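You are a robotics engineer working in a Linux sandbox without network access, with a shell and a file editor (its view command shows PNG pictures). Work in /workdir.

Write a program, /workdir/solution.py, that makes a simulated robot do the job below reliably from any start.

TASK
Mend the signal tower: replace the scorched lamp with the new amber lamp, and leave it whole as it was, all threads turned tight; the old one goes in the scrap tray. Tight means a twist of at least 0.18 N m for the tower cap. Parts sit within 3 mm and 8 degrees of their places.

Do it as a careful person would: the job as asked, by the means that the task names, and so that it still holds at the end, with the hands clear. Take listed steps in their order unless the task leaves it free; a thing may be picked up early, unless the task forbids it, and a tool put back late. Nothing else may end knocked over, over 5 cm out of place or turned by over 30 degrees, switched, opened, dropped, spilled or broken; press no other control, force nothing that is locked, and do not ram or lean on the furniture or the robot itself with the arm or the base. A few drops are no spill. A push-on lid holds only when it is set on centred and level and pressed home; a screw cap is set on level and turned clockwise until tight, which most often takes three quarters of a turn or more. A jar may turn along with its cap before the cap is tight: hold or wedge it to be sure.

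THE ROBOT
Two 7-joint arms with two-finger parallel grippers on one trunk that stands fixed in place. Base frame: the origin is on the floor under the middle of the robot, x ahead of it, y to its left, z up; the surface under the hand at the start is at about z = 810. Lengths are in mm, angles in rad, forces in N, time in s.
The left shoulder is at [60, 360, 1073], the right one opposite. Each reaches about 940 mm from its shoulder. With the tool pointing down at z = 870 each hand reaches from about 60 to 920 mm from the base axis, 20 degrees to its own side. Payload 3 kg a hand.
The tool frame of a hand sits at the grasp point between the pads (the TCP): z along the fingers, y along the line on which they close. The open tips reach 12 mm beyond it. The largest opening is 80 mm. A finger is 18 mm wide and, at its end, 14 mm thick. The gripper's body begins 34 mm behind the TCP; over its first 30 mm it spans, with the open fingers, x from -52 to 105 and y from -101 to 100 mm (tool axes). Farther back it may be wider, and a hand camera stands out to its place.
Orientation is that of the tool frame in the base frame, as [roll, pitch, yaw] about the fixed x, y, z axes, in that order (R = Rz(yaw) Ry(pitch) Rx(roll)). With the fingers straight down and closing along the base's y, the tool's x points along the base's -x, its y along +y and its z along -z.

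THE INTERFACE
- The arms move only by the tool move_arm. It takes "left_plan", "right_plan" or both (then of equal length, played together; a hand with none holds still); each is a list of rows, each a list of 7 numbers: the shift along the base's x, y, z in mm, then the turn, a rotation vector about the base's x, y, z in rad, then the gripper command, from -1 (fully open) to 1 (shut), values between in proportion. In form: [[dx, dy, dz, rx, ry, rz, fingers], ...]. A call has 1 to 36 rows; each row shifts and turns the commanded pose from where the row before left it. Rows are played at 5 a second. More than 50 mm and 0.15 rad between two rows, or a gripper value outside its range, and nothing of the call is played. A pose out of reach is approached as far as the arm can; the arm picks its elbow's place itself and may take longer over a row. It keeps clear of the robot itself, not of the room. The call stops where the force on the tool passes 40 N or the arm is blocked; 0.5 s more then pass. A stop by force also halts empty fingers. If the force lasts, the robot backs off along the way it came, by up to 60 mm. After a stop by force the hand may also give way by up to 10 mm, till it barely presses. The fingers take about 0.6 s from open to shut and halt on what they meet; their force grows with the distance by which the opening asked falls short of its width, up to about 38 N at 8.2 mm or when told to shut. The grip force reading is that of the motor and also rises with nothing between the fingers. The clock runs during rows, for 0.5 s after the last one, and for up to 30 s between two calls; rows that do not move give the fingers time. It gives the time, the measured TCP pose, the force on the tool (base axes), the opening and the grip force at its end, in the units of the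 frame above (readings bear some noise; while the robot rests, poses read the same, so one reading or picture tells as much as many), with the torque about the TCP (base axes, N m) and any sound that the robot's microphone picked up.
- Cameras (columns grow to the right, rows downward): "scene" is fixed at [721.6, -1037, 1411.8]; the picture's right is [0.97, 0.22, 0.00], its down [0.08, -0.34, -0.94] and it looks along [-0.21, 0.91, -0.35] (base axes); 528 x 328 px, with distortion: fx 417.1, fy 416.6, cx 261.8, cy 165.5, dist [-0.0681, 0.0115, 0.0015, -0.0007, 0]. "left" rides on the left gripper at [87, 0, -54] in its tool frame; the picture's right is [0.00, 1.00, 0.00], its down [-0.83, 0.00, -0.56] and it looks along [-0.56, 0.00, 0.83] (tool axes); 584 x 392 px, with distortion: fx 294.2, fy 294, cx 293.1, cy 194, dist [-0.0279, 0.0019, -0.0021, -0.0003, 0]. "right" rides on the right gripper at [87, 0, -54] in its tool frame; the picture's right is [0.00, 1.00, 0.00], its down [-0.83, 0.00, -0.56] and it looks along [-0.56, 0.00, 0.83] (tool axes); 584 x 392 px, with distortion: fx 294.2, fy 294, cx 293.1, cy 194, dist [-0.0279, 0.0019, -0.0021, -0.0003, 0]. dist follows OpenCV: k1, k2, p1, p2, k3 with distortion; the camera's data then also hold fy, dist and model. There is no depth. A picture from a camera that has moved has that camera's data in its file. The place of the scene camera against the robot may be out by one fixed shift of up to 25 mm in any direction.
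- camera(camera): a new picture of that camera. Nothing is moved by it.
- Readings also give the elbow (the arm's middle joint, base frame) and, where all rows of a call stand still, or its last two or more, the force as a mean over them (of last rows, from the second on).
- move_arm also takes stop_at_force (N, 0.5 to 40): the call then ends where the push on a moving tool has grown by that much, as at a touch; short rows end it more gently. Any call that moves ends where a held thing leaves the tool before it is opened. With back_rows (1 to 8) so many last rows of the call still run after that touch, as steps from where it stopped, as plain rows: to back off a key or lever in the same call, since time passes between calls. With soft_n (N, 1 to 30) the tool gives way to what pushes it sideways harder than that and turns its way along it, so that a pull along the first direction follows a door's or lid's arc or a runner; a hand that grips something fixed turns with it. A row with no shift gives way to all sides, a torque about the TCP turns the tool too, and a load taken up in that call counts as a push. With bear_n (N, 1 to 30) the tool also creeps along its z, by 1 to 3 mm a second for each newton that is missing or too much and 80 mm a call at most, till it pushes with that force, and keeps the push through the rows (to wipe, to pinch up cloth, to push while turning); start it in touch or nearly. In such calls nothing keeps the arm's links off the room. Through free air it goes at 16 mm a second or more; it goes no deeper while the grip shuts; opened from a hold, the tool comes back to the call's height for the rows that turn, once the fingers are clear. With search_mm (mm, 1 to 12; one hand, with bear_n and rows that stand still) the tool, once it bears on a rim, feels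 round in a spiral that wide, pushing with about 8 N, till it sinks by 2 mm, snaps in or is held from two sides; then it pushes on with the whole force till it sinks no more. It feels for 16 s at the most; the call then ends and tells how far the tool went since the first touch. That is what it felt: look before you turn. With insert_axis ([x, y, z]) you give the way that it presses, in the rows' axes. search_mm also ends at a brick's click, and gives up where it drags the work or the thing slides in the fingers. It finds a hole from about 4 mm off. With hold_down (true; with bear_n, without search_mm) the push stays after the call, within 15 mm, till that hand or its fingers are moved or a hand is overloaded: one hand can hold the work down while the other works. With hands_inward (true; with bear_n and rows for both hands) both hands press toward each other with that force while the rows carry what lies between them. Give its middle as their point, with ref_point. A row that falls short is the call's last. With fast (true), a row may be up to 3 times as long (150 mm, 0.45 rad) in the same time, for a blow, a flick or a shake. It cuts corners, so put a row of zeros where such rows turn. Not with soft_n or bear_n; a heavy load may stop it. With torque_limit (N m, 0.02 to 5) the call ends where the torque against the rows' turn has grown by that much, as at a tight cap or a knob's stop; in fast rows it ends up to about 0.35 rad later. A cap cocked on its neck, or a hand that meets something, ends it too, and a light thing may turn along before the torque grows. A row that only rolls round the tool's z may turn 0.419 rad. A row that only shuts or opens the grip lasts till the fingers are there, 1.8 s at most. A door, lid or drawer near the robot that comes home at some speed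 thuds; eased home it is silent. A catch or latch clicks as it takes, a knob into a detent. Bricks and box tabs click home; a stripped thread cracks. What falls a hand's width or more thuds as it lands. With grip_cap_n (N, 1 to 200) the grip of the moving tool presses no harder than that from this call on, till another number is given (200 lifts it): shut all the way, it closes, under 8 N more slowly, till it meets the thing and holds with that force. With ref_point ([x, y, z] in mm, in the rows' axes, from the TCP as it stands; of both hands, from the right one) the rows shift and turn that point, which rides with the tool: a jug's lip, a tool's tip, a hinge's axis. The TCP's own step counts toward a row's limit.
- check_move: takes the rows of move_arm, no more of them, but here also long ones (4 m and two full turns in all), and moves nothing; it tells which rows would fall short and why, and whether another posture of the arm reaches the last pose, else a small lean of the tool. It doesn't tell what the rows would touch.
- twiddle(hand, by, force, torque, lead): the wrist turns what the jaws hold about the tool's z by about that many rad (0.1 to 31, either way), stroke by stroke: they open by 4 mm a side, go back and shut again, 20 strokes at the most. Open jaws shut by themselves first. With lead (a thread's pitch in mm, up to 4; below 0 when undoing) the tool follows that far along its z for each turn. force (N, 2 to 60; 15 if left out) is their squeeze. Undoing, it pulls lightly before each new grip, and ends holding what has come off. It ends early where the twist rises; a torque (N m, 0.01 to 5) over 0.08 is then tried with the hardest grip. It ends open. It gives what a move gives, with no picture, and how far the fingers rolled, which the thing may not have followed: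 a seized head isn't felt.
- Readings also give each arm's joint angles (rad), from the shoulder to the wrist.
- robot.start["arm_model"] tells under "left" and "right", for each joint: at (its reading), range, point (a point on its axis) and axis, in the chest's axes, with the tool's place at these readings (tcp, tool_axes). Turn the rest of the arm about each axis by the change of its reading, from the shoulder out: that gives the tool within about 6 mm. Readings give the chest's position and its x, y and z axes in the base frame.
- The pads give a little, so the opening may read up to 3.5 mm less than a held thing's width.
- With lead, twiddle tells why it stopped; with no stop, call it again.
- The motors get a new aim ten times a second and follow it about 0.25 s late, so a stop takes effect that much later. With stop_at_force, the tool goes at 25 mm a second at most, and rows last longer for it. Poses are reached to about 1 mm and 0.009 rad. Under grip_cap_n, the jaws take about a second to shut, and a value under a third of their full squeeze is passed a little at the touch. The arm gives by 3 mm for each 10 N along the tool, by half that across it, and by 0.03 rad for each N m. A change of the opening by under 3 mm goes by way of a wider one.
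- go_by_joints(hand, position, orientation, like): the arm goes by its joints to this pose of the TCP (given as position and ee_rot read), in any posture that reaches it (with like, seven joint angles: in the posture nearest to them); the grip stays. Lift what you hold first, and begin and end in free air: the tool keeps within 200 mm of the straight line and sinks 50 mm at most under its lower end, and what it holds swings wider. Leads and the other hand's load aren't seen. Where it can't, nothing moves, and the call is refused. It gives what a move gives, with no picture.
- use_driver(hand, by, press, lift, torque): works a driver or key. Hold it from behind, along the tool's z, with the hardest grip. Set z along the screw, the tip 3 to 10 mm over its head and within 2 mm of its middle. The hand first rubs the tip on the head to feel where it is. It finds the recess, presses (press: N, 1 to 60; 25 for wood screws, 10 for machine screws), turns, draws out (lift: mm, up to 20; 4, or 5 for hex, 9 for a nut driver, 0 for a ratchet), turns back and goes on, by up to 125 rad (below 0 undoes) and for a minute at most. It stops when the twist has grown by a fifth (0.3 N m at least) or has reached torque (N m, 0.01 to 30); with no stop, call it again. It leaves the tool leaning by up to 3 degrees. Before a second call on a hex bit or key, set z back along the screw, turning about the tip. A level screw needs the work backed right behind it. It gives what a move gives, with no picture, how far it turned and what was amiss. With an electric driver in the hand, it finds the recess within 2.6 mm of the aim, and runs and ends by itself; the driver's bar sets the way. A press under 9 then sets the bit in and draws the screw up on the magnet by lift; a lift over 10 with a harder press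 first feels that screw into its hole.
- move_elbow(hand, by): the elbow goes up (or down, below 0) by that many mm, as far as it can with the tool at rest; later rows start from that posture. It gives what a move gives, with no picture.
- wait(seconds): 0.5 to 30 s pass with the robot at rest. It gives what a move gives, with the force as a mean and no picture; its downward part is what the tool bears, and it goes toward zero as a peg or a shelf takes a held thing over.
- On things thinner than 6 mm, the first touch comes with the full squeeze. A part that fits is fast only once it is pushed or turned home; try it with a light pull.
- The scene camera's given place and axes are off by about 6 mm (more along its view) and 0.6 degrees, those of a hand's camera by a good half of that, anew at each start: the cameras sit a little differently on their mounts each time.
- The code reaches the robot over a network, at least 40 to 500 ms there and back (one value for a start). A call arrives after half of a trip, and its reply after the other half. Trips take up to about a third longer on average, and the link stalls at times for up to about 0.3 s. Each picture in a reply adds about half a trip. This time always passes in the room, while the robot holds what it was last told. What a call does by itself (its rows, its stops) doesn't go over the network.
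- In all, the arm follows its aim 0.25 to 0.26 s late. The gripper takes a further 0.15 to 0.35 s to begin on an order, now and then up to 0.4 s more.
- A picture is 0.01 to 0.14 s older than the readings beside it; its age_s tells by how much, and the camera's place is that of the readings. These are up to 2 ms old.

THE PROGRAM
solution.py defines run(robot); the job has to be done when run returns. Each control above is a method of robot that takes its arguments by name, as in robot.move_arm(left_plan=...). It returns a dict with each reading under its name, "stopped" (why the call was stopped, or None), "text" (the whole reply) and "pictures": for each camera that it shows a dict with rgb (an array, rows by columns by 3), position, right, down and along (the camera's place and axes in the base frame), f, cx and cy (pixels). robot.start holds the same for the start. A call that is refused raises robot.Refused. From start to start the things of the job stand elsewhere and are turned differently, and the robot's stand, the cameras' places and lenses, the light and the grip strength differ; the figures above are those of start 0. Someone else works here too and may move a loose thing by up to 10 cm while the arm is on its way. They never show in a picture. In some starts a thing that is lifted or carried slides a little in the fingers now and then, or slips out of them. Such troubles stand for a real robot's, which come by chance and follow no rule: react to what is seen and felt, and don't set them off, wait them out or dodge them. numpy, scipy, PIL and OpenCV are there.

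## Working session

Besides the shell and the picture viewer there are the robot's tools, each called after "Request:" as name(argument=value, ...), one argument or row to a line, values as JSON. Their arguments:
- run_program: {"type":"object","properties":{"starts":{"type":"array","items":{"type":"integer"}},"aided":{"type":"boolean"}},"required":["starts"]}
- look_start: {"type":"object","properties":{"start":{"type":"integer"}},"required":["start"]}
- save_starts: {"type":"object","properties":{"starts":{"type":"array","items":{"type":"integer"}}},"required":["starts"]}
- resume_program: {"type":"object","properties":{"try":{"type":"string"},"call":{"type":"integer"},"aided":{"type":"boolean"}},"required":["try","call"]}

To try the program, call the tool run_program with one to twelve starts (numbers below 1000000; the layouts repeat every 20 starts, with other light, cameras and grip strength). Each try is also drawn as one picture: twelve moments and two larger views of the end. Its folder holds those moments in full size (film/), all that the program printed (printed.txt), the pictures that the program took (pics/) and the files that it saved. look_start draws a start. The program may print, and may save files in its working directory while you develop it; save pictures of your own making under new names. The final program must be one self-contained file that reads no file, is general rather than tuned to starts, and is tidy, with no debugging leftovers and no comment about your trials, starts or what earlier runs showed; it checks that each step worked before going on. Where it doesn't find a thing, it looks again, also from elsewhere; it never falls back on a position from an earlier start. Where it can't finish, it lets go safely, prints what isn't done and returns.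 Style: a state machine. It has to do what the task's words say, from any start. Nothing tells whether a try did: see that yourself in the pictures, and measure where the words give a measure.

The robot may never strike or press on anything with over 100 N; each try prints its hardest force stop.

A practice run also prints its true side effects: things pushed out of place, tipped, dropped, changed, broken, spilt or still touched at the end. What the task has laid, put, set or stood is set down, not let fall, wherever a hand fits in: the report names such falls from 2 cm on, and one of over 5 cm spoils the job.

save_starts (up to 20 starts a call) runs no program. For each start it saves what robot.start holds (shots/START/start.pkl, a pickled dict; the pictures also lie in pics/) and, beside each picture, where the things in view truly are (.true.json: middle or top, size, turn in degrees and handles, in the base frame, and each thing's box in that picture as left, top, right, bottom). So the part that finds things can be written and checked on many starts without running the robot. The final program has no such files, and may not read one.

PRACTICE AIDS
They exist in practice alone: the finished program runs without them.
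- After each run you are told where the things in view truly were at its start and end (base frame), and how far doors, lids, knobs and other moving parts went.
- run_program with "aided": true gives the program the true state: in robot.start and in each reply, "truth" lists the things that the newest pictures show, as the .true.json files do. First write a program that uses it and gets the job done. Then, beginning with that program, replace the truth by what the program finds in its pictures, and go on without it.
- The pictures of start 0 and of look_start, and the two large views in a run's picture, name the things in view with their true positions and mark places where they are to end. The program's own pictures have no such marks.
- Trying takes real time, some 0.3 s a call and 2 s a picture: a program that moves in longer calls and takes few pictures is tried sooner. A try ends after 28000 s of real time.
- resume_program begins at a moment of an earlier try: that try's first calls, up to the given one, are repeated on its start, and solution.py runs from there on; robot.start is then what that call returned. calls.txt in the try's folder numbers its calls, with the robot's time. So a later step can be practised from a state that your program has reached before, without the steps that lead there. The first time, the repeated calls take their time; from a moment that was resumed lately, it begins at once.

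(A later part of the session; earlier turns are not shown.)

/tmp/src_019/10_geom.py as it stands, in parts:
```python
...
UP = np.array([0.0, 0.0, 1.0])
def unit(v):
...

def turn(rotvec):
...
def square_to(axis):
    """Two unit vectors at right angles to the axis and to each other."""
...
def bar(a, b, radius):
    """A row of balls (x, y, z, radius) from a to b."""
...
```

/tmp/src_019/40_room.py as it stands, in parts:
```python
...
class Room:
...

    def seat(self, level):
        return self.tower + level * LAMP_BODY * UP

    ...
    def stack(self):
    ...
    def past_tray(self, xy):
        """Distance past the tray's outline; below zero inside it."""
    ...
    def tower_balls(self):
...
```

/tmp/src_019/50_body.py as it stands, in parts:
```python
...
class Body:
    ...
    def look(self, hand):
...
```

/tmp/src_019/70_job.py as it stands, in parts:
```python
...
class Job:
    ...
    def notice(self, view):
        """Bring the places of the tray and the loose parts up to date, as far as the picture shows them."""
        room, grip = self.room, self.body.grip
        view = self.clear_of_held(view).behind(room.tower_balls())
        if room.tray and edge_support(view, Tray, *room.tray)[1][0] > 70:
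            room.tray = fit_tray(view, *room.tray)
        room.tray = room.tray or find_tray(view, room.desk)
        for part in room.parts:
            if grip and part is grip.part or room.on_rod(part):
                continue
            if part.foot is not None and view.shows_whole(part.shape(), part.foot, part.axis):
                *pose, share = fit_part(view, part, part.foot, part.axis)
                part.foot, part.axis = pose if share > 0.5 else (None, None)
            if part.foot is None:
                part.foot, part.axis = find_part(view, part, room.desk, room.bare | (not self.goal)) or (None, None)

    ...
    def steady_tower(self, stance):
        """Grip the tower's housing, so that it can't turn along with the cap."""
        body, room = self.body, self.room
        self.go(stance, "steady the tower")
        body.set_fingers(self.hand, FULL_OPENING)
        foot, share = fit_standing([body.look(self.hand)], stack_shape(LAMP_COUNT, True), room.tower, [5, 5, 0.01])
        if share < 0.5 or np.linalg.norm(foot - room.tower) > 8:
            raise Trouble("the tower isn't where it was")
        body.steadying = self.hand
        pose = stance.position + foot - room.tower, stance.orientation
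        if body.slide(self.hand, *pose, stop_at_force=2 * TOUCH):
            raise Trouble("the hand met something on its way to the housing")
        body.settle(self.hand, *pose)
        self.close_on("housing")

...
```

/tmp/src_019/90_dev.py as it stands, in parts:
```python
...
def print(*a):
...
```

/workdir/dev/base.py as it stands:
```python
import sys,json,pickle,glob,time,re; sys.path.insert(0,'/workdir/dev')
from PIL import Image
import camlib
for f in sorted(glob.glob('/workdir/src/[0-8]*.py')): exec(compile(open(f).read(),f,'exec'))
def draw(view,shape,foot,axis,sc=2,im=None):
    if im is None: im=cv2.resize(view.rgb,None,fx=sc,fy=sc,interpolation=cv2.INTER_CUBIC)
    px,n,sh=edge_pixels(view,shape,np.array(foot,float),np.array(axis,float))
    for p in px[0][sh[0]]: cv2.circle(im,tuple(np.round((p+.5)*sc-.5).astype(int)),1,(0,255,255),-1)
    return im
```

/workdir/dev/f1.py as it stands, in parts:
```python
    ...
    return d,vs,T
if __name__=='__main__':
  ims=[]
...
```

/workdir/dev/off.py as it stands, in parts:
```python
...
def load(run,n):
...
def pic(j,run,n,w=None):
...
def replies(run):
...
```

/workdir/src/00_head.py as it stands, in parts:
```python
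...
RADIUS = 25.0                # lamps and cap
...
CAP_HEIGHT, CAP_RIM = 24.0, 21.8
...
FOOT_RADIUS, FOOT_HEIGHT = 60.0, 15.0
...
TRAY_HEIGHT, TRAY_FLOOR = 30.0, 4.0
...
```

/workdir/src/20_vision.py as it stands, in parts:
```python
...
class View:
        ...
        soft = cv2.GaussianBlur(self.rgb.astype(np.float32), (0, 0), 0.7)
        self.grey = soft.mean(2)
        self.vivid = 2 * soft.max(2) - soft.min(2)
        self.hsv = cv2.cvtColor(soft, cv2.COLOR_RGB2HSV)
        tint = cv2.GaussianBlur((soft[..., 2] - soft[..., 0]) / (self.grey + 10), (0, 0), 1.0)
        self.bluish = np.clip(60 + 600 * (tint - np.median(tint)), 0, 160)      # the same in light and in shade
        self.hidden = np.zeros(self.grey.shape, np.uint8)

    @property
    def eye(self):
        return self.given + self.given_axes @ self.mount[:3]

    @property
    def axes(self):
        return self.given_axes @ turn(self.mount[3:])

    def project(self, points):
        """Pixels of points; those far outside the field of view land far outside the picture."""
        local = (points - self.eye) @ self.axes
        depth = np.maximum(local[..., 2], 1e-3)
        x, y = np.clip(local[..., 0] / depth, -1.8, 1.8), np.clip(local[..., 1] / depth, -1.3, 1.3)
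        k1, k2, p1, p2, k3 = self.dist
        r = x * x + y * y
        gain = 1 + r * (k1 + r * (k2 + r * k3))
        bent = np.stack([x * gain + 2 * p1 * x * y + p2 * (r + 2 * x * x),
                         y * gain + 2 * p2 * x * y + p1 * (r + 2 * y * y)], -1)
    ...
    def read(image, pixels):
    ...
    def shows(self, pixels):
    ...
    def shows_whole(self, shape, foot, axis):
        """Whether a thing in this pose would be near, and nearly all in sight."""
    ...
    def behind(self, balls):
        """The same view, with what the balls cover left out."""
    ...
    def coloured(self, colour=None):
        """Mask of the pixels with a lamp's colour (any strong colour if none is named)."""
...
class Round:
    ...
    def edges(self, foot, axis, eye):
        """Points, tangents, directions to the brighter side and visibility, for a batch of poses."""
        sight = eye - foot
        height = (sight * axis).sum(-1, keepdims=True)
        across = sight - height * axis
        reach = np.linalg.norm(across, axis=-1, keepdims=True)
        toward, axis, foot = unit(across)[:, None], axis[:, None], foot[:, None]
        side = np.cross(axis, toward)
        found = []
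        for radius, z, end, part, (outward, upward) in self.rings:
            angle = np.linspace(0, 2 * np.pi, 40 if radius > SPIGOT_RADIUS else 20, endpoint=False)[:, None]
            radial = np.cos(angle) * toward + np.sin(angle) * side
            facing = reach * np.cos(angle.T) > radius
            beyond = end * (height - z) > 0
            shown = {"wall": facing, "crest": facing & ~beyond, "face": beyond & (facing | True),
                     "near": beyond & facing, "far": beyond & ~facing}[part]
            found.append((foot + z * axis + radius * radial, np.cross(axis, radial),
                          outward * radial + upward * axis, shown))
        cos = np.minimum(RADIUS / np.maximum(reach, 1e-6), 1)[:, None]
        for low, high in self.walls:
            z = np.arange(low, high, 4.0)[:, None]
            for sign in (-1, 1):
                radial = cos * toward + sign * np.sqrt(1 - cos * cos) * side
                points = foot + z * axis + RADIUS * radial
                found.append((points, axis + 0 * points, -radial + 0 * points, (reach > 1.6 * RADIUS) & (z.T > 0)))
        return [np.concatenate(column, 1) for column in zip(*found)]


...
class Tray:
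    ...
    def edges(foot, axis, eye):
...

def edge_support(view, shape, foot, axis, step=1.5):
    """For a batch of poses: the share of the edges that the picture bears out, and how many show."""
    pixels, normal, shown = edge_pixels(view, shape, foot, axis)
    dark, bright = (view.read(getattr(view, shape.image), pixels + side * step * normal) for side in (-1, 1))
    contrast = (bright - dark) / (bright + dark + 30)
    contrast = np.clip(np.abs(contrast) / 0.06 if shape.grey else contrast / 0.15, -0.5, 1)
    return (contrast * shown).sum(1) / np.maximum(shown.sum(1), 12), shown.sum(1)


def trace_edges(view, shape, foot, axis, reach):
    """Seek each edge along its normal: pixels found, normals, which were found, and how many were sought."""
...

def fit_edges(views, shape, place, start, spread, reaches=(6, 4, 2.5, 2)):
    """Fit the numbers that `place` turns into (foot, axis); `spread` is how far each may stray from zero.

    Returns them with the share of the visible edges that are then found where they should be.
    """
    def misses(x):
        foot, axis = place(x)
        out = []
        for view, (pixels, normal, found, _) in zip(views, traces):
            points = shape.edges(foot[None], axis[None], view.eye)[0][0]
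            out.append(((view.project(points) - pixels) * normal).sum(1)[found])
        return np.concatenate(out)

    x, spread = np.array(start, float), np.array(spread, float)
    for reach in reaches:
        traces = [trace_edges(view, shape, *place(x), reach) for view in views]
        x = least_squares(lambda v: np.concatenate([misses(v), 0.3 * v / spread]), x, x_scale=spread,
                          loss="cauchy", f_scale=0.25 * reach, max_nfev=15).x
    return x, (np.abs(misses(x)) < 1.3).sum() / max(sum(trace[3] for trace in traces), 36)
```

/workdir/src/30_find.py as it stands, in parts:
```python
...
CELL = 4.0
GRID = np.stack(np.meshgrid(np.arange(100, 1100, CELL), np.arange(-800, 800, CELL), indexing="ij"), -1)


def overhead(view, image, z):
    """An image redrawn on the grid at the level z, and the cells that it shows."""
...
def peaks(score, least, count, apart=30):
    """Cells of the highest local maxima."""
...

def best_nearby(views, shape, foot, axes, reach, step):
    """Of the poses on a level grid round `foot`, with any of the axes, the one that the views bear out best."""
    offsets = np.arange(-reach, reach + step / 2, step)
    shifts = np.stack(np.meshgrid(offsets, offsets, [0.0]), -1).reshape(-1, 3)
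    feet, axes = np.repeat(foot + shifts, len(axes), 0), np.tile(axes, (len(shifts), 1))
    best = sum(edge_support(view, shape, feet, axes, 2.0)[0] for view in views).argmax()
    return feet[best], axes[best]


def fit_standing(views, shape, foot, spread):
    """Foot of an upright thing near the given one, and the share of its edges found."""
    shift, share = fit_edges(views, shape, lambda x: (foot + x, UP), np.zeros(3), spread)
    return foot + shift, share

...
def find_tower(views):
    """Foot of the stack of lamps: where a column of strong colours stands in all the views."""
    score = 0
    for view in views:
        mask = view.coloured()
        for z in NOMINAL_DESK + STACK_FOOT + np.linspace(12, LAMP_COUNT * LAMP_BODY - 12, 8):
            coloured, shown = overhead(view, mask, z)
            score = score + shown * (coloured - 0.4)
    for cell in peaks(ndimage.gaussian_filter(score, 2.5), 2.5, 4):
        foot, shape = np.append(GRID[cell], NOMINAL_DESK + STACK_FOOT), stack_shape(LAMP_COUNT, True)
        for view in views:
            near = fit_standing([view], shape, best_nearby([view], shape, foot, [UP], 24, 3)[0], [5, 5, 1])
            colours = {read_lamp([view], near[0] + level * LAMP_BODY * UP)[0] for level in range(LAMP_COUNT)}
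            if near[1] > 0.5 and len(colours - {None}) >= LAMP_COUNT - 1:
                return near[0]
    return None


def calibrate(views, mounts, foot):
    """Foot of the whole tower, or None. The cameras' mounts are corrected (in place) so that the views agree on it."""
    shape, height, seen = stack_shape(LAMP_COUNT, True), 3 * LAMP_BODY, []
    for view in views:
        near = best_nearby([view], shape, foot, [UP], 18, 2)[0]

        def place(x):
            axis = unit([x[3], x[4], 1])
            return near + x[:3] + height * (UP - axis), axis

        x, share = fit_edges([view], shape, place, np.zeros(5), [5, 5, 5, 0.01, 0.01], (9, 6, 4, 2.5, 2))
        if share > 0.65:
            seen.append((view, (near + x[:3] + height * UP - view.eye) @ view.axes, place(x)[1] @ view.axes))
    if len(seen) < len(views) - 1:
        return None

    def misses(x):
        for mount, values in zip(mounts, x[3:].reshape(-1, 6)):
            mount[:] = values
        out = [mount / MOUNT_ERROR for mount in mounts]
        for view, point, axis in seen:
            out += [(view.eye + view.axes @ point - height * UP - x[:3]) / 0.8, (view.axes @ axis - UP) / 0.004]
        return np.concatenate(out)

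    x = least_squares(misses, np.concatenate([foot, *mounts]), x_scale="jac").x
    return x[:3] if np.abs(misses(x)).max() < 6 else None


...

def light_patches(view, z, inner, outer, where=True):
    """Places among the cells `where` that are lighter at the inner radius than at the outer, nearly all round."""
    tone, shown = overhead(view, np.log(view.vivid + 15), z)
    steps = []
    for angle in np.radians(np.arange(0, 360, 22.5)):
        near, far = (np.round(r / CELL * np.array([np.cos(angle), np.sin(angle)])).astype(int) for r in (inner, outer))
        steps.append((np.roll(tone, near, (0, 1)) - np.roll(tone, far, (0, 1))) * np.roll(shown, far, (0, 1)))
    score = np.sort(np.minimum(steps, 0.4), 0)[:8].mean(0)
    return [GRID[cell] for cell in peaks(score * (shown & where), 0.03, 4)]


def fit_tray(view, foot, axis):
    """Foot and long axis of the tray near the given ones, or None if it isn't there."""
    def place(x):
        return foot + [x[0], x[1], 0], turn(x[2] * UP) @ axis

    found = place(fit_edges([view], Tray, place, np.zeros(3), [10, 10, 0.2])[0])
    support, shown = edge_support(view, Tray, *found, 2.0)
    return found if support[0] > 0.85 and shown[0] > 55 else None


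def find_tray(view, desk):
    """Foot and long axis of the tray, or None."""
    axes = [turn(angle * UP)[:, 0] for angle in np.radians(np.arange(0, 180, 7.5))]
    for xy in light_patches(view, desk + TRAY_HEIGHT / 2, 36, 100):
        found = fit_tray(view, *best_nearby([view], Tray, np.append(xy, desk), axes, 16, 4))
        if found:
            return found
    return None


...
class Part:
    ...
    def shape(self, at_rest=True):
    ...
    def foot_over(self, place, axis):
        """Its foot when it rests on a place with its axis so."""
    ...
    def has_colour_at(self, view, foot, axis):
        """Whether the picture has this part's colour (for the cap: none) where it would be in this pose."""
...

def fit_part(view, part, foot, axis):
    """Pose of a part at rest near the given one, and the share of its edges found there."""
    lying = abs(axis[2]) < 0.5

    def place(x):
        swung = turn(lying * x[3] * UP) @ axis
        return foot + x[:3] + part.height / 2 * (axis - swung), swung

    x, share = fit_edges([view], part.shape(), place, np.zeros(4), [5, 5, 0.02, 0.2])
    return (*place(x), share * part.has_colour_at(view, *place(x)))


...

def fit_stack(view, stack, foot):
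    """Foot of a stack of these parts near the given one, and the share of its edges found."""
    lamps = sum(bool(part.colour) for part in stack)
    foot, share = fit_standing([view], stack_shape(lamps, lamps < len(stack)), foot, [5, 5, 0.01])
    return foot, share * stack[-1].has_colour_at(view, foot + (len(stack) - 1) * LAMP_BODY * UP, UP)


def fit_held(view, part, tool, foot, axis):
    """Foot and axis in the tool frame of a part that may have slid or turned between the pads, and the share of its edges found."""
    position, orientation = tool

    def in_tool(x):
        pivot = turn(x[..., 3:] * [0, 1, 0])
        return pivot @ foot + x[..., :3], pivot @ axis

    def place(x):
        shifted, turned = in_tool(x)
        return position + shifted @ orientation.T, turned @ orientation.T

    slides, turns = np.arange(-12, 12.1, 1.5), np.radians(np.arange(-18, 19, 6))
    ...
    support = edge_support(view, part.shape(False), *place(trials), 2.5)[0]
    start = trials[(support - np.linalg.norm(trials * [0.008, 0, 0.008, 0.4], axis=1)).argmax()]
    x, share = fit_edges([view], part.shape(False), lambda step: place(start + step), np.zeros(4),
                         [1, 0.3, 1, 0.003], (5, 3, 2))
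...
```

```bash
cd /workdir; ls -t dev | head -30; cat dev/off.py; cat dev/p1.py; cat dev/$(ls -t dev | grep '^t' | head -1); ls runs; df -h /workdir | tail -1
```

```text
m.png
t3.py
e9.py
e8.py
moved.py
off.py
lg.sh
p1.py
low.pkl
t2.py
t.py
e7.py
fake.py
build.sh
f2.py
desk.png
f1.py
t5.py
base.py
t4.py
e6.py
e5.py
pp.sh
e4.py
e3.py
e2.py
camlib.py
mont.py
e1.py
lib0.py
exec(open('/workdir/dev/base.py').read())
exec(open('/workdir/src/90_dev.py').read())
class FakeR:
    class Refused(Exception): pass
    def __init__(s,n): s.start=pickle.load(open(f'/workdir/shots/{n%20}/start.pkl','rb'))
def load(run,n):
    j=Job(FakeR(int(run.split('start')[1]))); p=f'/workdir/runs/{run}/state{n:03d}.pkl'; _load(j,p)
    r=pickle.load(open(p,'rb')).get('readings')
    if r: j.body.readings=r
    return j
def pic(j,run,n,w=None):
    f=glob.glob(f'/workdir/runs/{run}/pics/{n:03d}_[lr]*.png')[0]; h='left' if 'left' in f else 'right'
    v=View(camlib.load(f),j.body.mounts[h])
    R=v.given_axes@np.array([[0,1,0],[-.8276,0,-.5613],[-.5613,0,.8276]]); p=v.given-R@[87,0,-54]
    b=hand_balls(w or 80); b=b[b[:,2]>-35]; v=v.behind(np.column_stack([b[:,:3]@R.T+p,b[:,3]+1.5])); v.tool=(p,R); return v
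class Replay:
    class Refused(Exception): pass
    def __init__(s,run,upto=10**9):
        d=f'/workdir/runs/{run}'; s.start=pickle.load(open(d+'/start.pkl','rb')); s.q=[]; s.pics=sorted(f for f in glob.glob(d+'/pics/*.png') if '/000_' not in f)
        with open(d+'/replies.pkl','rb') as f:
            try:
                while len(s.q)<upto: s.q.append(pickle.load(f))
            except EOFError: pass
        k=0
        for n,a,r in s.q:
            for c in r['pictures']: r['pictures'][c]['file']=s.pics[k]; k+=1
    def __getattr__(s,name):
        def call(**k):
            if not s.q: raise EOFError
            if name=='camera' or name=='wait':
                while s.q and s.q[0][0]!=name: s.q.pop(0)
            n,a,r=s.q[0]
            if n!=name: return s.last
            s.q.pop(0)
            for p in r['pictures'].values(): p['rgb']=np.array(Image.open(p['file']).convert('RGB'))
            if name!='camera': s.last=r
            return r
        return call
def replay(run,upto=10**9):
    j=Job(_Robot(Replay(run,upto)))
    try: j.run()
    except EOFError: pass
    return j
def replies(run):
    q=[None]
    with open(f'/workdir/runs/{run}/replies.pkl','rb') as f:
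        try:
            while 1: q.append(pickle.load(f))
        except EOFError: pass
    return q
def tru(r,name):
    return next((t for t in r.get('truth') or [] if t['name']==name and 'centre' in t),None)
exec(open('/workdir/dev/off.py').read())
def surveyed(run):
    n=int(sorted(glob.glob(f'/workdir/runs/{run}/state*.pkl'))[0][-7:-4]); return load(run,n)
def ds(s): return 'None' if s is None else f"{s.hand[0]} h{heading_of(s.orientation):.0f} t{np.degrees(np.arctan2(s.orientation[2,0],-s.orientation[2,2])):.0f} c{s.cost:.2f}"
RUNS=['013_start0','013_start3']+[f'014_start{s}' for s in (1,2,4,5,6,7,8,9,10,11,12,13)]
def views_of(j,run,count=6):
    fs=sorted(f for f in glob.glob(f'/workdir/runs/{run}/pics/*.png') if '/000_' not in f)[:count]
    return [pic(j,run,int(f.split('/')[-1][:3])) for f in fs]
def mapped(run):
    o=pickle.load(open('/workdir/dev/low.pkl','rb'))[run]; j=surveyed(run)
    for h in HANDS: j.body.mounts[h][:]=o['m'][h]
    j.room.map_desk(o['b2'],ndimage.binary_opening(o['s']>0.45,np.ones((3,3)),iterations=8)); return j
exec(open('/workdir/dev/off.py').read())
j=load('016_start5',109); red,cap=j.goal[3],j.cap
ax=lambda d:np.array([np.cos(np.radians(d)),np.sin(np.radians(d)),0])
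L=sorted(int(f.split('/')[-1][:3]) for f in glob.glob('/workdir/runs/017_start5/pics/*.png')); print(L)
cases=[('017_start5',n,red,(514,-26),ax(160)) for n in (165,171,178,188)]+[('017_start5',n,red,(511.5,-23),-UP) for n in (204,210,213,216)]+[('017_start5',n,cap,(556,227.7),ax(50)) for n in (234,238,L[-3],L[-2])]+[('019_start5',n,cap,(556,224),-UP) for n in (272,275,280)]
ims=[]
for run,n,part,xy,a in cases:
    v=pic(j,run,n); foot=part.foot_over(np.array([*xy,810.5]),a)
    sh=part.shape()
    x,share=fit_edges([v],sh,lambda x:(foot+x[:3],turn(x[3]*UP)@a),np.zeros(4),[5,5,.02,.2])
    f,a2=foot+x[:3],turn(x[3]*UP)@a
    print(n,x,'%.2f'%share,'%.2f %d'%tuple(z[0] for z in edge_support(v,sh,f,a2,2.0)))
    c=v.project(f+part.height/2*a2); R=int(45*294/np.linalg.norm(f-v.eye)); sc=120/R
    im=draw(v,sh,f,a2,sc); im=np.pad(im,((200,200),(200,200),(0,0))); c=(c*sc).astype(int)+200
    ims.append(im[c[1]-120:c[1]+120,c[0]-120:c[0]+120,::-1])
cv2.imwrite('/workdir/dev/m.png',np.vstack([np.hstack(ims[i:i+5]) for i in range(0,15,5)]))
002_start0
003_start0
004_start0
005_start0
006_start0
007_start0
008_start0
009_start0
010_start0
011_start0
012_start0
013_start0
013_start1
013_start2
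013_start3
014_start1
014_start10
014_start11
014_start12
014_start13
014_start2
014_start4
014_start5
014_start6
014_start7
014_start8
014_start9
015_start1
015_start3
015_start5
015_start6
016_start1
016_start3
016_start5
016_start6
017_start5
018_start5
019_start5
/dev/vda        252G  2.0G   80G   3% /
```

```bash
cd /workdir; cat > dev/t4.py <<'EOF'
exec(open('/workdir/dev/off.py').read())
j=load('016_start5',109); red,cap=j.goal[3],j.cap
ax=lambda d:np.array([np.cos(np.radians(d)),np.sin(np.radians(d)),0])
L=sorted(int(f.split('/')[-1][:3]) for f in glob.glob('/workdir/runs/019_start5/pics/*.png')); print(L)
L7=sorted(int(f.split('/')[-1][:3]) for f in glob.glob('/workdir/runs/017_start5/pics/*.png')); print(L7)
print(cap.foot)
cases=[('017_start5',n,cap.foot+[0,0,12]) for n in (165,171,188)]+[('017_start5',n,np.array([568,216.5,835])) for n in (234,238,243,248)]+[('019_start5',n,np.array([556,224,822])) for n in (272,275,280,286)]+[('017_start5',216,cap.foot+[0,0,12])]
ims=[]
for run,n,m in cases:
    v=pic(j,run,n); c=v.project(m); R=int(45*294/np.linalg.norm(m-v.eye)); sc=120/R
    im=cv2.resize(v.rgb,None,fx=sc,fy=sc,interpolation=cv2.INTER_CUBIC); im=np.pad(im,((200,200),(200,200),(0,0))); c=np.clip((c*sc).astype(int)+200,120,np.array(im.shape[1::-1])-120)
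    ims.append(im[c[1]-120:c[1]+120,c[0]-120:c[0]+120,::-1])
cv2.imwrite('/workdir/dev/m.png',np.vstack([np.hstack(ims[i:i+4]) for i in range(0,12,4)]))
EOF
python3 dev/t4.py
```

```text
[0] [251, 256, 265, 272, 275, 280, 286]
[0] [139, 146, 157, 165, 171, 178, 181, 188, 198, 204, 210, 213, 216, 220, 228, 234, 238, 243, 248, 253]
[0] [536.4 217.7 810.9]
```

View /workdir/dev/m.png

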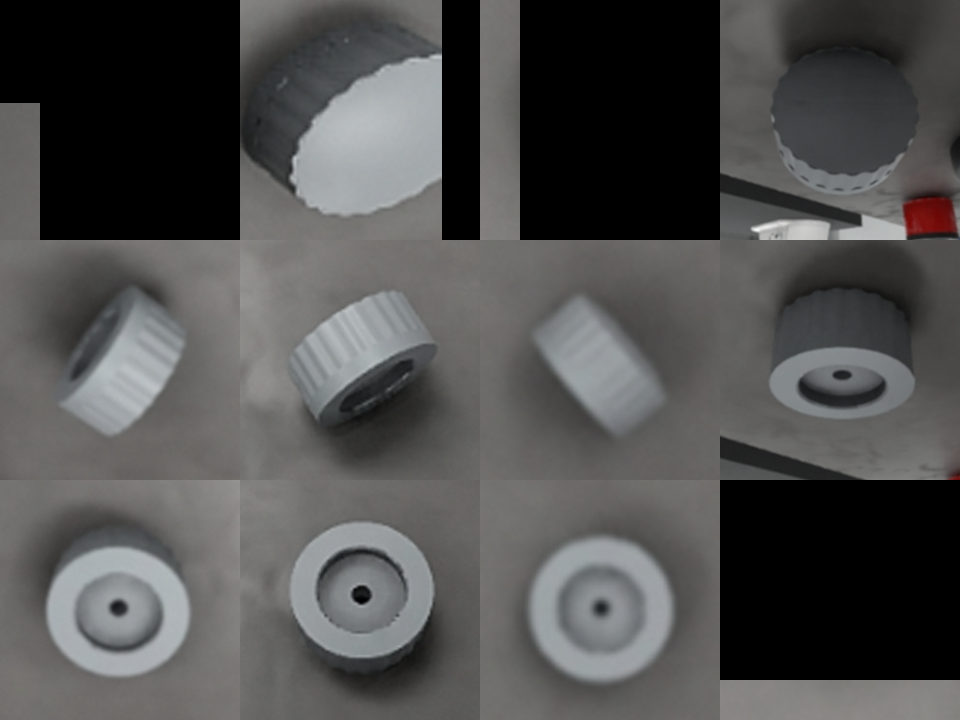

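```bash
cd /workdir; python3 - <<'EOF'
import re
def sub(path, old, new):
    s=open(path).read(); assert s.count(old)==1,(path,old,s.count(old)); open(path,'w').write(s.replace(old,new))
sub('src/20_vision.py','''            beyond = end * (height - z) > 0
''','''            beyond = end * (height - z) > 0.3 * reach * (radius < RADIUS)
''')
f='src/30_find.py'
sub(f,'''GRID = np.stack(np.meshgrid(np.arange(100, 1100, CELL), np.arange(-800, 800, CELL), indexing="ij"), -1)
''','''GRID = np.stack(np.meshgrid(np.arange(100, 1100, CELL), np.arange(-800, 800, CELL), indexing="ij"), -1)
LEVEL_AXES = turn(np.radians(np.arange(0, 360, 7.5))[:, None] * UP)[:, :, 0]
''')
sub(f,'''def best_nearby(views, shape, foot, axes, reach, step):
    """Of the poses on a level grid round `foot`, with any of the axes, the one that the views bear out best."""
    offsets = np.arange(-reach, reach + step / 2, step)
    shifts = np.stack(np.meshgrid(offsets, offsets, [0.0]), -1).reshape(-1, 3)
    feet, axes = np.repeat(foot + shifts, len(axes), 0), np.tile(axes, (len(shifts), 1))
    best = sum(edge_support(view, shape, feet, axes, 2.0)[0] for view in views).argmax()
    return feet[best], axes[best]


def fit_standing(views, shape, foot, spread):
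    """Foot of an upright thing near the given one, and the share of its edges found."""
    shift, share = fit_edges(views, shape, lambda x: (foot + x, UP), np.zeros(3), spread)
''','''def best_nearby(view, shape, feet, axes, reach, step):
    """Of the poses on level grids round the given ones, the one that the picture bears out best."""
    offsets = np.arange(-reach, reach + step / 2, step)
    shifts = np.stack(np.meshgrid(offsets, offsets, [0.0]), -1).reshape(-1, 1, 3)
    feet, axes = (a.reshape(-1, 3) for a in np.broadcast_arrays(feet + shifts, axes))
    best = edge_support(view, shape, feet, axes)[0].argmax()
    return feet[best], axes[best]


def fit_standing(view, shape, foot, spread):
    """Foot of an upright thing near the given one, and the share of its edges found."""
    shift, share = fit_edges(view, shape, lambda x: (foot + x, UP), np.zeros(3), spread)
''')
sub(f,'''near = fit_standing([view], shape, best_nearby([view], shape, foot, [UP], 24, 3)[0], [5, 5, 1])''','''near = fit_standing(view, shape, best_nearby(view, shape, foot, UP, 24, 3)[0], [5, 5, 1])''')
sub(f,'''best_nearby([view], shape, foot, [UP], 18, 2)[0]''','''best_nearby(view, shape, foot, UP, 18, 2)[0]''')
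sub(f,'''fit_edges([view], shape, place, np.zeros(5)''','''fit_edges(view, shape, place, np.zeros(5)''')
sub(f,'''def light_patches(view, z, inner, outer, where=True):
    """Places among the cells `where` that are lighter at the inner radius than at the outer, nearly all round."""''','''def light_patches(view, z, inner, outer):
    """Places that are lighter at the inner radius than at the outer, nearly all round."""''')
sub(f,'''peaks(score * (shown & where), 0.03, 4)''','''peaks(score * shown, 0.03, 4)''')
sub(f,'''fit_edges([view], Tray,''','''fit_edges(view, Tray,''')
sub(f,'''edge_support(view, Tray, *found, 2.0)''','''edge_support(view, Tray, *found)''')
sub(f,'''    axes = [turn(angle * UP)[:, 0] for angle in np.radians(np.arange(0, 180, 7.5))]
''','')
sub(f,'''best_nearby([view], Tray, np.append(xy, desk), axes, 16, 4)''','''best_nearby(view, Tray, np.append(xy, desk), LEVEL_AXES[:24], 16, 4)''')
s=open(f).read()
a=s.index('def fit_part('); b=s.index('def fit_stack(')
s=s[:a]+'''def cap_end_for_end(view, foot, axis):
    """Whether the picture has the cap the other way round: its top is plain, and its underside is hollow."""
    top_shows = (view.eye - foot) @ axis > CAP_HEIGHT / 2
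    centre, (u, v) = foot + top_shows * CAP_HEIGHT * axis, square_to(axis)
    angle = np.linspace(0, 2 * np.pi, 24, endpoint=False)[:, None]
    rings = centre + np.array([20, 15, 13, 9, 5, 2])[:, None, None] * (np.cos(angle) * u + np.sin(angle) * v)
    pixels = view.project(rings)
    tones = view.read(view.grey, pixels)
    hollow = np.percentile(tones[1:], 4) < 0.8 * np.median(tones[0])
    return abs(unit(view.eye - centre) @ axis) > 0.3 and view.shows(pixels).all() and hollow == top_shows


def fit_part(view, part, foot, axis):
    """Pose of a part at rest near the given one, and how well the picture bears it out."""
    lying = abs(axis[2]) < 0.5

    def place(x):
        swung = turn(lying * x[3] * UP) @ axis
        return foot + x[:3] + part.height / 2 * (axis - swung), swung

    foot, axis = place(fit_edges(view, part.shape(), place, np.zeros(4), [5, 5, 0.02, 0.2])[0])
    if not part.colour and cap_end_for_end(view, foot, axis):
        foot, axis = foot + part.height * axis, -axis
    return foot, axis, edge_support(view, part.shape(), foot, axis)[0][0] * part.has_colour_at(view, foot, axis)


def find_part(view, part, floor, where):
    """Pose of a part that stands or lies on one of the cells `where`, or None; `floor` is the level of each cell."""
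    def round_about(values, reach):
        return ndimage.gaussian_filter(values * shown, reach / CELL)

    image = 1.0 * view.coloured(part.colour) if part.colour else view.bluish / 80 * (1 - view.coloured())
    tone, shown = overhead(view, image, floor + part.height / 2)
    score = round_about(tone - round_about(tone, 45) / (round_about(1.0, 45) + 1e-6), 15)
    for cell in peaks(score * where, 0.12, 3):
        place, fits = np.append(GRID[cell], floor[cell]), []
        for axes, step in ((UP, 1.5), (-UP, 1.5), (LEVEL_AXES[::2], 3)):
            fits.append(fit_part(view, part, *best_nearby(view, part.shape(), part.foot_over(place, axes), axes, 18, step)))
        *pose, support = max(fits, key=lambda fit: fit[2] + 0.05 * fit[1][2])
        if support > 0.7 and view.shows_whole(part.shape(), *pose):
            return pose
    return None


'''+s[b:]
s=s.replace('fit_standing([view], stack_shape','fit_standing(view, stack_shape').replace('fit_edges([view], part.shape(False)','fit_edges(view, part.shape(False)')
open(f,'w').write(s)
f='src/20_vision.py'
sub(f,'def edge_support(view, shape, foot, axis, step=1.5):','def edge_support(view, shape, foot, axis, step=2.0):')
sub(f,'''def fit_edges(views, shape,''','''def fit_edges(view, shape,''')
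sub(f,'''        foot, axis = place(x)
        out = []
        for view, (pixels, normal, found, _) in zip(views, traces):
            points = shape.edges(foot[None], axis[None], view.eye)[0][0]
            out.append(((view.project(points) - pixels) * normal).sum(1)[found])
        return np.concatenate(out)
''','''        foot, axis = place(x)
        points = shape.edges(foot[None], axis[None], view.eye)[0][0]
        return ((view.project(points) - pixels) * normal).sum(1)[found]
''')
sub(f,'''        traces = [trace_edges(view, shape, *place(x), reach) for view in views]
''','''        pixels, normal, found, sought = trace_edges(view, shape, *place(x), reach)
''')
sub(f,'''max(sum(trace[3] for trace in traces), 36)''','''max(sought, 36)''')
sub('src/70_job.py','fit_standing([body.look(self.hand)], ','fit_standing(body.look(self.hand), ')
sub('src/70_job.py','find_part(view, part, room.desk, room.bare | (not self.goal))','find_part(view, part, room.floor, room.open_desk | (not self.goal))')
sub('src/40_room.py','''    def seat(self, level):''','''    @property
    def floor(self):
        """For each cell, the level on which a part would rest there."""
        return self.desk + TRAY_FLOOR * (self.past_tray(GRID) < 0 if self.tray else 0 * self.bare)

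    @property
    def open_desk(self):
        return self.bare & (np.linalg.norm(GRID - self.tower[:2], axis=-1) > FOOT_RADIUS + 10)

    def seat(self, level):''')
EOF
cat dev/base.py; python3 - <<'EOF'
exec(open('/workdir/dev/off.py').read())
q=replies('016_start1')
for i,r in enumerate(q[1:40],1):
    if r[0]=='camera': print(i,[(t['name'],t.get('centre'),t.get('tilt')) for t in r[2].get('truth') or []], r[2]['pictures'].keys())
print(sorted(glob.glob('/workdir/runs/016_start1/pics/*'))[:20])
EOF
```

```text
import sys,json,pickle,glob,time,re; sys.path.insert(0,'/workdir/dev')
from PIL import Image
import camlib
for f in sorted(glob.glob('/workdir/src/[0-8]*.py')): exec(compile(open(f).read(),f,'exec'))
def draw(view,shape,foot,axis,sc=2,im=None):
    if im is None: im=cv2.resize(view.rgb,None,fx=sc,fy=sc,interpolation=cv2.INTER_CUBIC)
    px,n,sh=edge_pixels(view,shape,np.array(foot,float),np.array(axis,float))
    for p in px[0][sh[0]]: cv2.circle(im,tuple(np.round((p+.5)*sc-.5).astype(int)),1,(0,255,255),-1)
    return im
[0] 4 [('blue lamp', [730.0, 30.0, 916.0], 0), ('green lamp', [730.0, 30.0, 954.0], 0), ('amber lamp', [790.0, 134.0, 831.0], 0), ('red lamp', [730.0, 30.0, 1030.0], 0), ('tower cap', [730.0, 30.0, 1059.0], 0), ('scorched lamp', [730.0, 30.0, 992.0], 0), ('scrap tray', None, None), ('signal tower base', [730.0, 30.0, 937.0], 0), ('scrap tray', [750.0, -200.0, 825.0], 0), ('near computer button', [908.0, 158.0, 1048.0], None), ('near mouse wheel', [950.0, 164.0, 1142.0], None), ('keyboard', [980.0, -160.0, 823.0], 0), ('near mouse', [968.0, 187.0, 1137.0], 0)] dict_keys(['right'])
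[0] 10 [('blue lamp', [730.0, 30.0, 916.0], 0), ('green lamp', [730.0, 30.0, 954.0], 0), ('amber lamp', [790.0, 134.0, 831.0], 0), ('red lamp', [730.0, 30.0, 1030.0], 0), ('tower cap', [730.0, 30.0, 1059.0], 0), ('scorched lamp', [730.0, 30.0, 992.0], 0), ('scrap tray', None, None), ('signal tower base', [730.0, 30.0, 937.0], 0), ('near computer button', [908.0, 158.0, 1048.0], None), ('near mouse wheel', [950.0, 164.0, 1142.0], None), ('near mouse', [968.0, 187.0, 1137.0], 0), ('scrap tray', [750.0, -200.0, 825.0], 0), ('stabiliser button', [939.0, 296.0, 879.0], None)] dict_keys(['right'])
[0] 13 [('blue lamp', [730.0, 30.0, 916.0], 0), ('green lamp', [730.0, 30.0, 954.0], 0), ('amber lamp', [790.0, 134.0, 831.0], 0), ('red lamp', [730.0, 30.0, 1030.0], 0), ('tower cap', [730.0, 30.0, 1059.0], 0), ('scorched lamp', [730.0, 30.0, 992.0], 0), ('scrap tray', None, None), ('signal tower base', [730.0, 30.0, 937.0], 0), ('near computer button', [908.0, 158.0, 1048.0], None), ('scrap tray', [750.0, -200.0, 825.0], 0), ('near mouse wheel', [950.0, 164.0, 1142.0], None), ('near mouse', [968.0, 187.0, 1137.0], 0)] dict_keys(['right'])
[0] 19 [('blue lamp', [730.0, 30.0, 916.0], 0), ('green lamp', [730.0, 30.0, 954.0], 0), ('amber lamp', [790.0, 134.0, 831.0], 0), ('red lamp', [730.0, 30.0, 1030.0], 0), ('tower cap', [730.0, 30.0, 1059.0], 0), ('scorched lamp', [730.0, 30.0, 992.0], 0), ('scrap tray', None, None), ('near computer button', [908.0, 158.0, 1048.0], None), ('signal tower base', [730.0, 30.0, 937.0], 0), ('near mouse', [968.0, 187.0, 1137.0], 0), ('scrap tray', [750.0, -200.0, 825.0], 0), ('stabiliser button', [939.0, 296.0, 879.0], None), ('keyboard', [980.0, -160.0, 823.0], 0)] dict_keys(['left'])
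[0] 22 [('blue lamp', [730.0, 30.0, 916.0], 0), ('green lamp', [730.0, 30.0, 954.0], 0), ('amber lamp', [790.0, 134.0, 831.0], 0), ('red lamp', [730.0, 30.0, 1030.0], 0), ('tower cap', [730.0, 30.0, 1059.0], 0), ('scorched lamp', [730.0, 30.0, 992.0], 0), ('scrap tray', None, None), ('signal tower base', [730.0, 30.0, 937.0], 0), ('near mouse', [968.0, 187.0, 1137.0], 0), ('scrap tray', [750.0, -200.0, 825.0], 0), ('stabiliser button', [939.0, 296.0, 879.0], None), ('keyboard', [980.0, -160.0, 823.0], 0)] dict_keys(['left'])
[0] 27 [('blue lamp', [730.0, 30.0, 916.0], 0), ('green lamp', [730.0, 30.0, 954.0], 0), ('amber lamp', [790.0, 134.0, 831.0], 0), ('red lamp', [730.0, 30.0, 1030.0], 0), ('tower cap', [730.0, 30.0, 1059.0], 0), ('scorched lamp', [730.0, 30.0, 992.0], 0), ('scrap tray', None, None), ('signal tower base', [730.0, 30.0, 937.0], 0), ('scrap tray', [750.0, -200.0, 825.0], 0), ('near mouse', [968.0, 187.0, 1137.0], 0)] dict_keys(['left'])
[0] 34 [('blue lamp', [730.0, 30.0, 916.0], 0), ('green lamp', [730.0, 30.0, 954.0], 0), ('amber lamp', [790.0, 134.0, 831.0], 0), ('red lamp', [730.0, 30.0, 1030.0], 0), ('tower cap', [730.0, 30.0, 1059.0], 0), ('scorched lamp', [730.0, 30.0, 992.0], 0), ('scrap tray', None, None), ('signal tower base', [730.0, 30.0, 937.0], 0), ('scrap tray', [750.0, -200.0, 825.0], 0), ('stabiliser button', [939.0, 296.0, 879.0], None), ('keyboard', [980.0, -160.0, 823.0], 0), ('near mouse', [968.0, 187.0, 1137.0], 0)] dict_keys(['right'])
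[0] ['/workdir/runs/016_start1/pics/000_left.json', '/workdir/runs/016_start1/pics/000_left.png', '/workdir/runs/016_start1/pics/000_right.json', '/workdir/runs/016_start1/pics/000_right.png', '/workdir/runs/016_start1/pics/000_scene.json', '/workdir/runs/016_start1/pics/000_scene.png', '/workdir/runs/016_start1/pics/005_right.json', '/workdir/runs/016_start1/pics/005_right.png', '/workdir/runs/016_start1/pics/013_right.json', '/workdir/runs/016_start1/pics/013_right.png', '/workdir/runs/016_start1/pics/017_right.json', '/workdir/runs/016_start1/pics/017_right.png', '/workdir/runs/016_start1/pics/025_left.json', '/workdir/runs/016_start1/pics/025_left.png', '/workdir/runs/016_start1/pics/029_left.json', '/workdir/runs/016_start1/pics/029_left.png', '/workdir/runs/016_start1/pics/035_left.json', '/workdir/runs/016_start1/pics/035_left.png', '/workdir/runs/016_start1/pics/044_right.json', '/workdir/runs/016_start1/pics/044_right.png']
```

```bash
cd /workdir; cat > dev/tf.py <<'EOF'
exec(open('/workdir/dev/off.py').read())
def cases(run):
    q=replies(run); files=sorted(f for f in glob.glob(f'/workdir/runs/{run}/pics/*.png') if '/000_' not in f); k=0; T={}; last=None
    for i,r in enumerate(q[1:],1):
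        if r[0]=='camera':
            for t in r[2].get('truth') or []:
                if 'centre' in t: T[t['name']]=t
            yield i,int(files[k].split('/')[-1][:3]),r[1]['camera'],last,dict(T),{t['name'] for t in r[2].get('truth') or []}; k+=1
        else: last=r[2]
if __name__=='__main__':
  for run in sys.argv[1:]:
    j=load(run,int(sorted(glob.glob(f'/workdir/runs/{run}/state*.pkl'))[0][-7:-4])); room=j.room
    P={'amber lamp':j.new,'red lamp':j.goal[3],'tower cap':j.cap,'scorched lamp':j.old}
    for i,n,h,last,T,seen in cases(run):
        j.body.readings=last; j.body.openings
        f=glob.glob(f'/workdir/runs/{run}/pics/{n:03d}_[lr]*.png')[0]
        v0=j.body.view(h,camlib.load(f)); out=[]
        tw=np.array(T['blue lamp']['centre'])-[0,0,21.5]
        for name in ('amber lamp','red lamp','tower cap'):
            part=P[name]; c=np.array(T[name]['centre']); on=c[2]<845
            balls=[bar(tw-60*UP,tw+76*UP,28)]+[np.append(T[o]['centre'],33)[None] for o in P if o!=name or not on]
            v=v0.behind(np.vstack(balls)); t0=time.time()
            r=find_part(v,part,room.floor,room.open_desk); dt=time.time()-t0
            whole=on and v.shows_whole(part.shape(),c-part.height/2*UP,UP)
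            if r is None:
                if whole: out.append(f'{name[:5]} MISSED d{np.linalg.norm(c-v.eye):.0f} s{fit_part(v,part,c-part.height/2*UP,UP)[2]:.2f}')
            else:
                e=r[0]+part.height/2*r[1]-c; s=edge_support(v,part.shape(),*r)[0][0]
                out.append(f'{name[:5]} '+('FALSE ' if np.linalg.norm(e)>6 or r[1][2]<.9 else '')+f'{np.linalg.norm(e):.1f} s{s:.2f} {dt:.1f}s'+('' if r[1][2]>.9 else str(r[1])))
        print(run,n,' | '.join(out))
EOF
(python3 dev/tf.py 016_start1 016_start3 > /tmp/a.txt 2>&1 & python3 dev/tf.py 016_start5 016_start6 > /tmp/b.txt 2>&1; wait); cat /tmp/a.txt /tmp/b.txt | cut -c5- | awk 'NF>3'
```

```text
Still running in the background as job /tmp/bash_jobs.1000/82efa7c906b8 (pid 4973).
```

```bash
cat /tmp/a.txt /tmp/b.txt | cut -c5- | awk 'NF>3'; ps aux | grep tf.py | head; free -m
```

```text
agent     5007  0.0  0.0   4320  2644 ?        S    20:00   0:00 grep tf.py
               total        used        free      shared  buff/cache   available
Mem:            3987         657        3232          13         322        3329
Swap:              0           0           0
```

```bash
kill -- -$(cat /tmp/bash_jobs.1000/82efa7c906b8/pid); cd /workdir; cat > dev/t4.py <<'EOF'
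exec(open('/workdir/dev/off.py').read())
j=load('016_start5',109); red,cap=j.goal[3],j.cap; room=j.room
v=pic(j,'019_start5',275)
import cProfile,pstats
pr=cProfile.Profile(); pr.enable(); t=time.time()
print(find_part(v,cap,room.floor,room.open_desk),time.time()-t); pr.disable(); pstats.Stats(pr).sort_stats('tottime').print_stats(12)
EOF
python3 dev/t4.py | head -40; top -bn1 | head -12
```

```text
[0] [array([555.9, 222.7, 834.9]), array([ 0.,  0., -1.])] 2.8498735427856445
         303789 function calls (303640 primitive calls) in 2.851 seconds

   Ordered by: internal time
   List reduced from 357 to 12 due to restriction <12>

   ncalls  tottime  percall  cumtime  percall filename:lineno(function)
      541    0.578    0.001    0.708    0.001 /workdir/src/20_vision.py:36(project)
      498    0.563    0.001    1.155    0.002 /workdir/src/20_vision.py:116(edges)
       54    0.348    0.006    0.348    0.006 {built-in method scipy.ndimage._nd_image.geometric_transform}
     2997    0.128    0.000    0.128    0.000 {method 'reduce' of 'numpy.ufunc' objects}
       18    0.073    0.004    1.154    0.064 /workdir/src/20_vision.py:178(edge_pixels)
     1035    0.049    0.000    0.049    0.000 /workdir/src/10_geom.py:11(turn)
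        6    0.037    0.006    0.037    0.006 {built-in method scipy.ndimage._nd_image.correlate1d}


top - 20:01:03 up  3:42,  0 users,  load average: 2.38, 2.09, 1.27
Tasks: 74 total, 2 running, 71 sleep, 0 d-sleep, 0 stopped, 1 zombie
%Cpu(s):  0.0 us,  2.2 sy,  0.0 ni, 91.1 id,  2.2 wa,  0.0 hi,  0.0 si,  4.4 st 
MiB Mem :   3987.3 total,   3466.5 free,    420.5 used,    326.3 buff/cache     
MiB Swap:      0.0 total,      0.0 free,      0.0 used.   3566.7 avail Mem 

  PID USER      PR  NI    VIRT    RES    SHR S  %CPU  %MEM     TIME+ COMMAND
    1 root      10 -10   67720  13104   9564 S   0.0   0.3   0:56.99 process_a+
    2 root      20   0       0      0      0 S   0.0   0.0   0:00.00 kthreadd
    3 root      20   0       0      0      0 S   0.0   0.0   0:00.00 pool_work+
    4 root       0 -20       0      0      0 I   0.0   0.0   0:00.00 kworker/R+
    5 root       0 -20       0      0      0 I   0.0   0.0   0:00.00 kworker/R+
```

```bash
cd /workdir; (python3 -u dev/tf.py 016_start1 > /tmp/a.txt 2>&1 & python3 -u dev/tf.py 016_start6 > /tmp/b.txt 2>&1; wait); cat /tmp/a.txt /tmp/b.txt | cut -c5- | awk 'NF>3'
```

```text
Still running in the background as job /tmp/bash_jobs.1000/7fee30c11bba (pid 5048).
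```

```bash
cat /tmp/a.txt /tmp/b.txt | cut -c5- | awk 'NF>3'; top -bn1 | head -12
```

```text
016_start1 13 amber 0.5 s0.96 6.7s
016_start1 17 amber 0.9 s0.88 7.5s
016_start1 35 amber 0.9 s0.90 6.6s
016_start1 44 amber 0.5 s0.85 6.7s
016_start1 52 amber 0.8 s1.00 6.3s
016_start1 107 amber 0.6 s0.86 5.5s
016_start1 111 amber 0.6 s0.85 8.7s
016_start1 118 amber 0.9 s1.00 11.0s
016_start1 147 amber 0.9 s0.91 9.9s
016_start1 158 tower 0.8 s0.98 6.2s
016_start1 163 amber 1.1 s0.99 10.1s
016_start1 178 red l 1.1 s0.92 8.8s
016_start1 183 amber 1.5 s0.97 10.4s
016_start1 210 amber 0.9 s1.00 8.0s
016_start1 218 red l 1.4 s0.95 7.8s
016_start1 222 red l 1.2 s0.99 8.1s
016_start1 229 red l 1.0 s0.99 7.5s | tower 2.1 s0.97 3.7s
016_start1 235 red l 1.2 s1.00 7.3s
016_start1 242 tower 2.3 s0.96 3.8s
016_start1 245 tower 1.6 s0.91 3.9s
016_start1 254 tower 1.3 s0.94 4.2s
016_start1 258 tower 1.1 s0.91 4.3s
016_start6 5 amber 1.4 s0.97 7.6s
016_start6 13 amber 1.2 s0.93 7.3s
016_start6 29 amber 1.3 s1.00 7.2s
016_start6 44 amber 1.0 s0.85 5.3s
016_start6 52 amber 1.2 s1.00 5.6s
016_start6 108 amber 1.3 s0.89 9.5s
016_start6 120 tower 1.1 s0.99 6.1s
016_start6 125 amber 1.2 s0.98 11.4s
016_start6 141 red l 0.7 s0.93 10.4s
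016_start6 146 amber 1.5 s1.00 9.9s
016_start6 171 amber 0.9 s1.00 7.2s
016_start6 185 amber 0.8 s0.98 6.9s
016_start6 189 amber 0.9 s1.00 8.6s
016_start6 198 tower 1.2 s0.96 4.2s
016_start6 202 tower 1.0 s0.93 4.2s
016_start6 209 tower 1.2 s0.96 4.1s
016_start6 212 red l 0.9 s1.00 7.1s
016_start6 220 tower 1.4 s0.95 4.1s
016_start6 223 tower 1.4 s0.95 4.3s
016_start6 232 tower 1.3 s0.97 4.1s
016_start6 236 tower 0.9 s0.93 3.6s
016_start6 247 tower 1.7 s0.98 3.7s
016_start6 250 tower 0.6 s0.94 3.8s
top - 20:11:40 up  3:53,  0 users,  load average: 2.09, 2.12, 1.69
Tasks: 77 total, 2 running, 75 sleep, 0 d-sleep, 0 stopped, 0 zombie
%Cpu(s): 50.0 us,  2.4 sy,  0.0 ni, 47.6 id,  0.0 wa,  0.0 hi,  0.0 si,  0.0 st 
MiB Mem :   3987.3 total,   3365.5 free,    506.4 used,    341.5 buff/cache     
MiB Swap:      0.0 total,      0.0 free,      0.0 used.   3480.8 avail Mem 

  PID USER      PR  NI    VIRT    RES    SHR S  %CPU  %MEM     TIME+ COMMAND
 5051 agent     20   0  631832 156700  58040 R  98.3   3.8   5:06.20 python3.13
    1 root      10 -10   67720  13108   9564 S   0.0   0.3   0:58.88 process_a+
    2 root      20   0       0      0      0 S   0.0   0.0   0:00.00 kthreadd
    3 root      20   0       0      0      0 S   0.0   0.0   0:00.00 pool_work+
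    4 root       0 -20       0      0      0 I   0.0   0.0   0:00.00 kworker/R+
```

```bash
cd /workdir; cat > dev/t4.py <<'EOF'
exec(open('/workdir/dev/off.py').read())
j=load('016_start5',109); red,cap=j.goal[3],j.cap; room=j.room
_f=fit_part
def fit_part(v,p,f,a):
    s0=edge_support(v,p.shape(),f,a)[0][0]; r=_f(v,p,f,a); print('   ',r[0]+p.height/2*r[1],r[1].round(2),'%.2f -> %.2f'%(s0,r[2]),end=';'); return r
cases=[('017_start5',n,red) for n in (165,171,178,181,188,204,210,213,216)]+[('017_start5',n,cap) for n in (234,238,243,248)]+[('019_start5',n,cap) for n in (272,275,280,286)]
for run,n,part in cases:
    v=pic(j,run,n).behind(room.tower_balls()); r=find_part(v,part,room.floor,room.open_desk); print('\n=>',n,r and (r[0]+part.height/2*r[1],r[1].round(2)))
EOF
timeout 550 python3 -u dev/t4.py | cut -c1-330
```

```text
Traceback (most recent call last):
  File "/workdir/dev/t4.py", line 8, in <module>
    v=pic(j,run,n).behind(room.tower_balls()); r=find_part(v,part,room.floor,room.open_desk); print('\n=>',n,r and (r[0]+part.height/2*r[1],r[1].round(2)))
                                                 ~~~~~~~~~^^^^^^^^^^^^^^^^^^^^^^^^^^^^^^^^^^
  File "/workdir/src/30_find.py", line 269, in find_part
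    fits.append(fit_part(view, part, *best_nearby(view, part.shape(), part.foot_over(place, axes), axes, 18, step)))
                ~~~~~~~~^^^^^^^^^^^^^^^^^^^^^^^^^^^^^^^^^^^^^^^^^^^^^^^^^^^^^^^^^^^^^^^^^^^^^^^^^^^^^^^^^^^^^^^^^^^
  File "/workdir/dev/t4.py", line 5, in fit_part
    s0=edge_support(v,p.shape(),f,a)[0][0]; r=_f(v,p,f,a); print('   ',r[0]+p.height/2*r[1],r[1].round(2),'%.2f -> %.2f'%(s0,r[2]),end=';'); return r
                                                           ~~~~~^^^^^^^^^^^^^^^^^^^^^^^^^^^^^^^^^^^^^^^^^^^^^^^^^^^^^^^^^^^^^^^^^^^^^^^^^^^
TypeError: print() got an unexpected keyword argument 'end'
```

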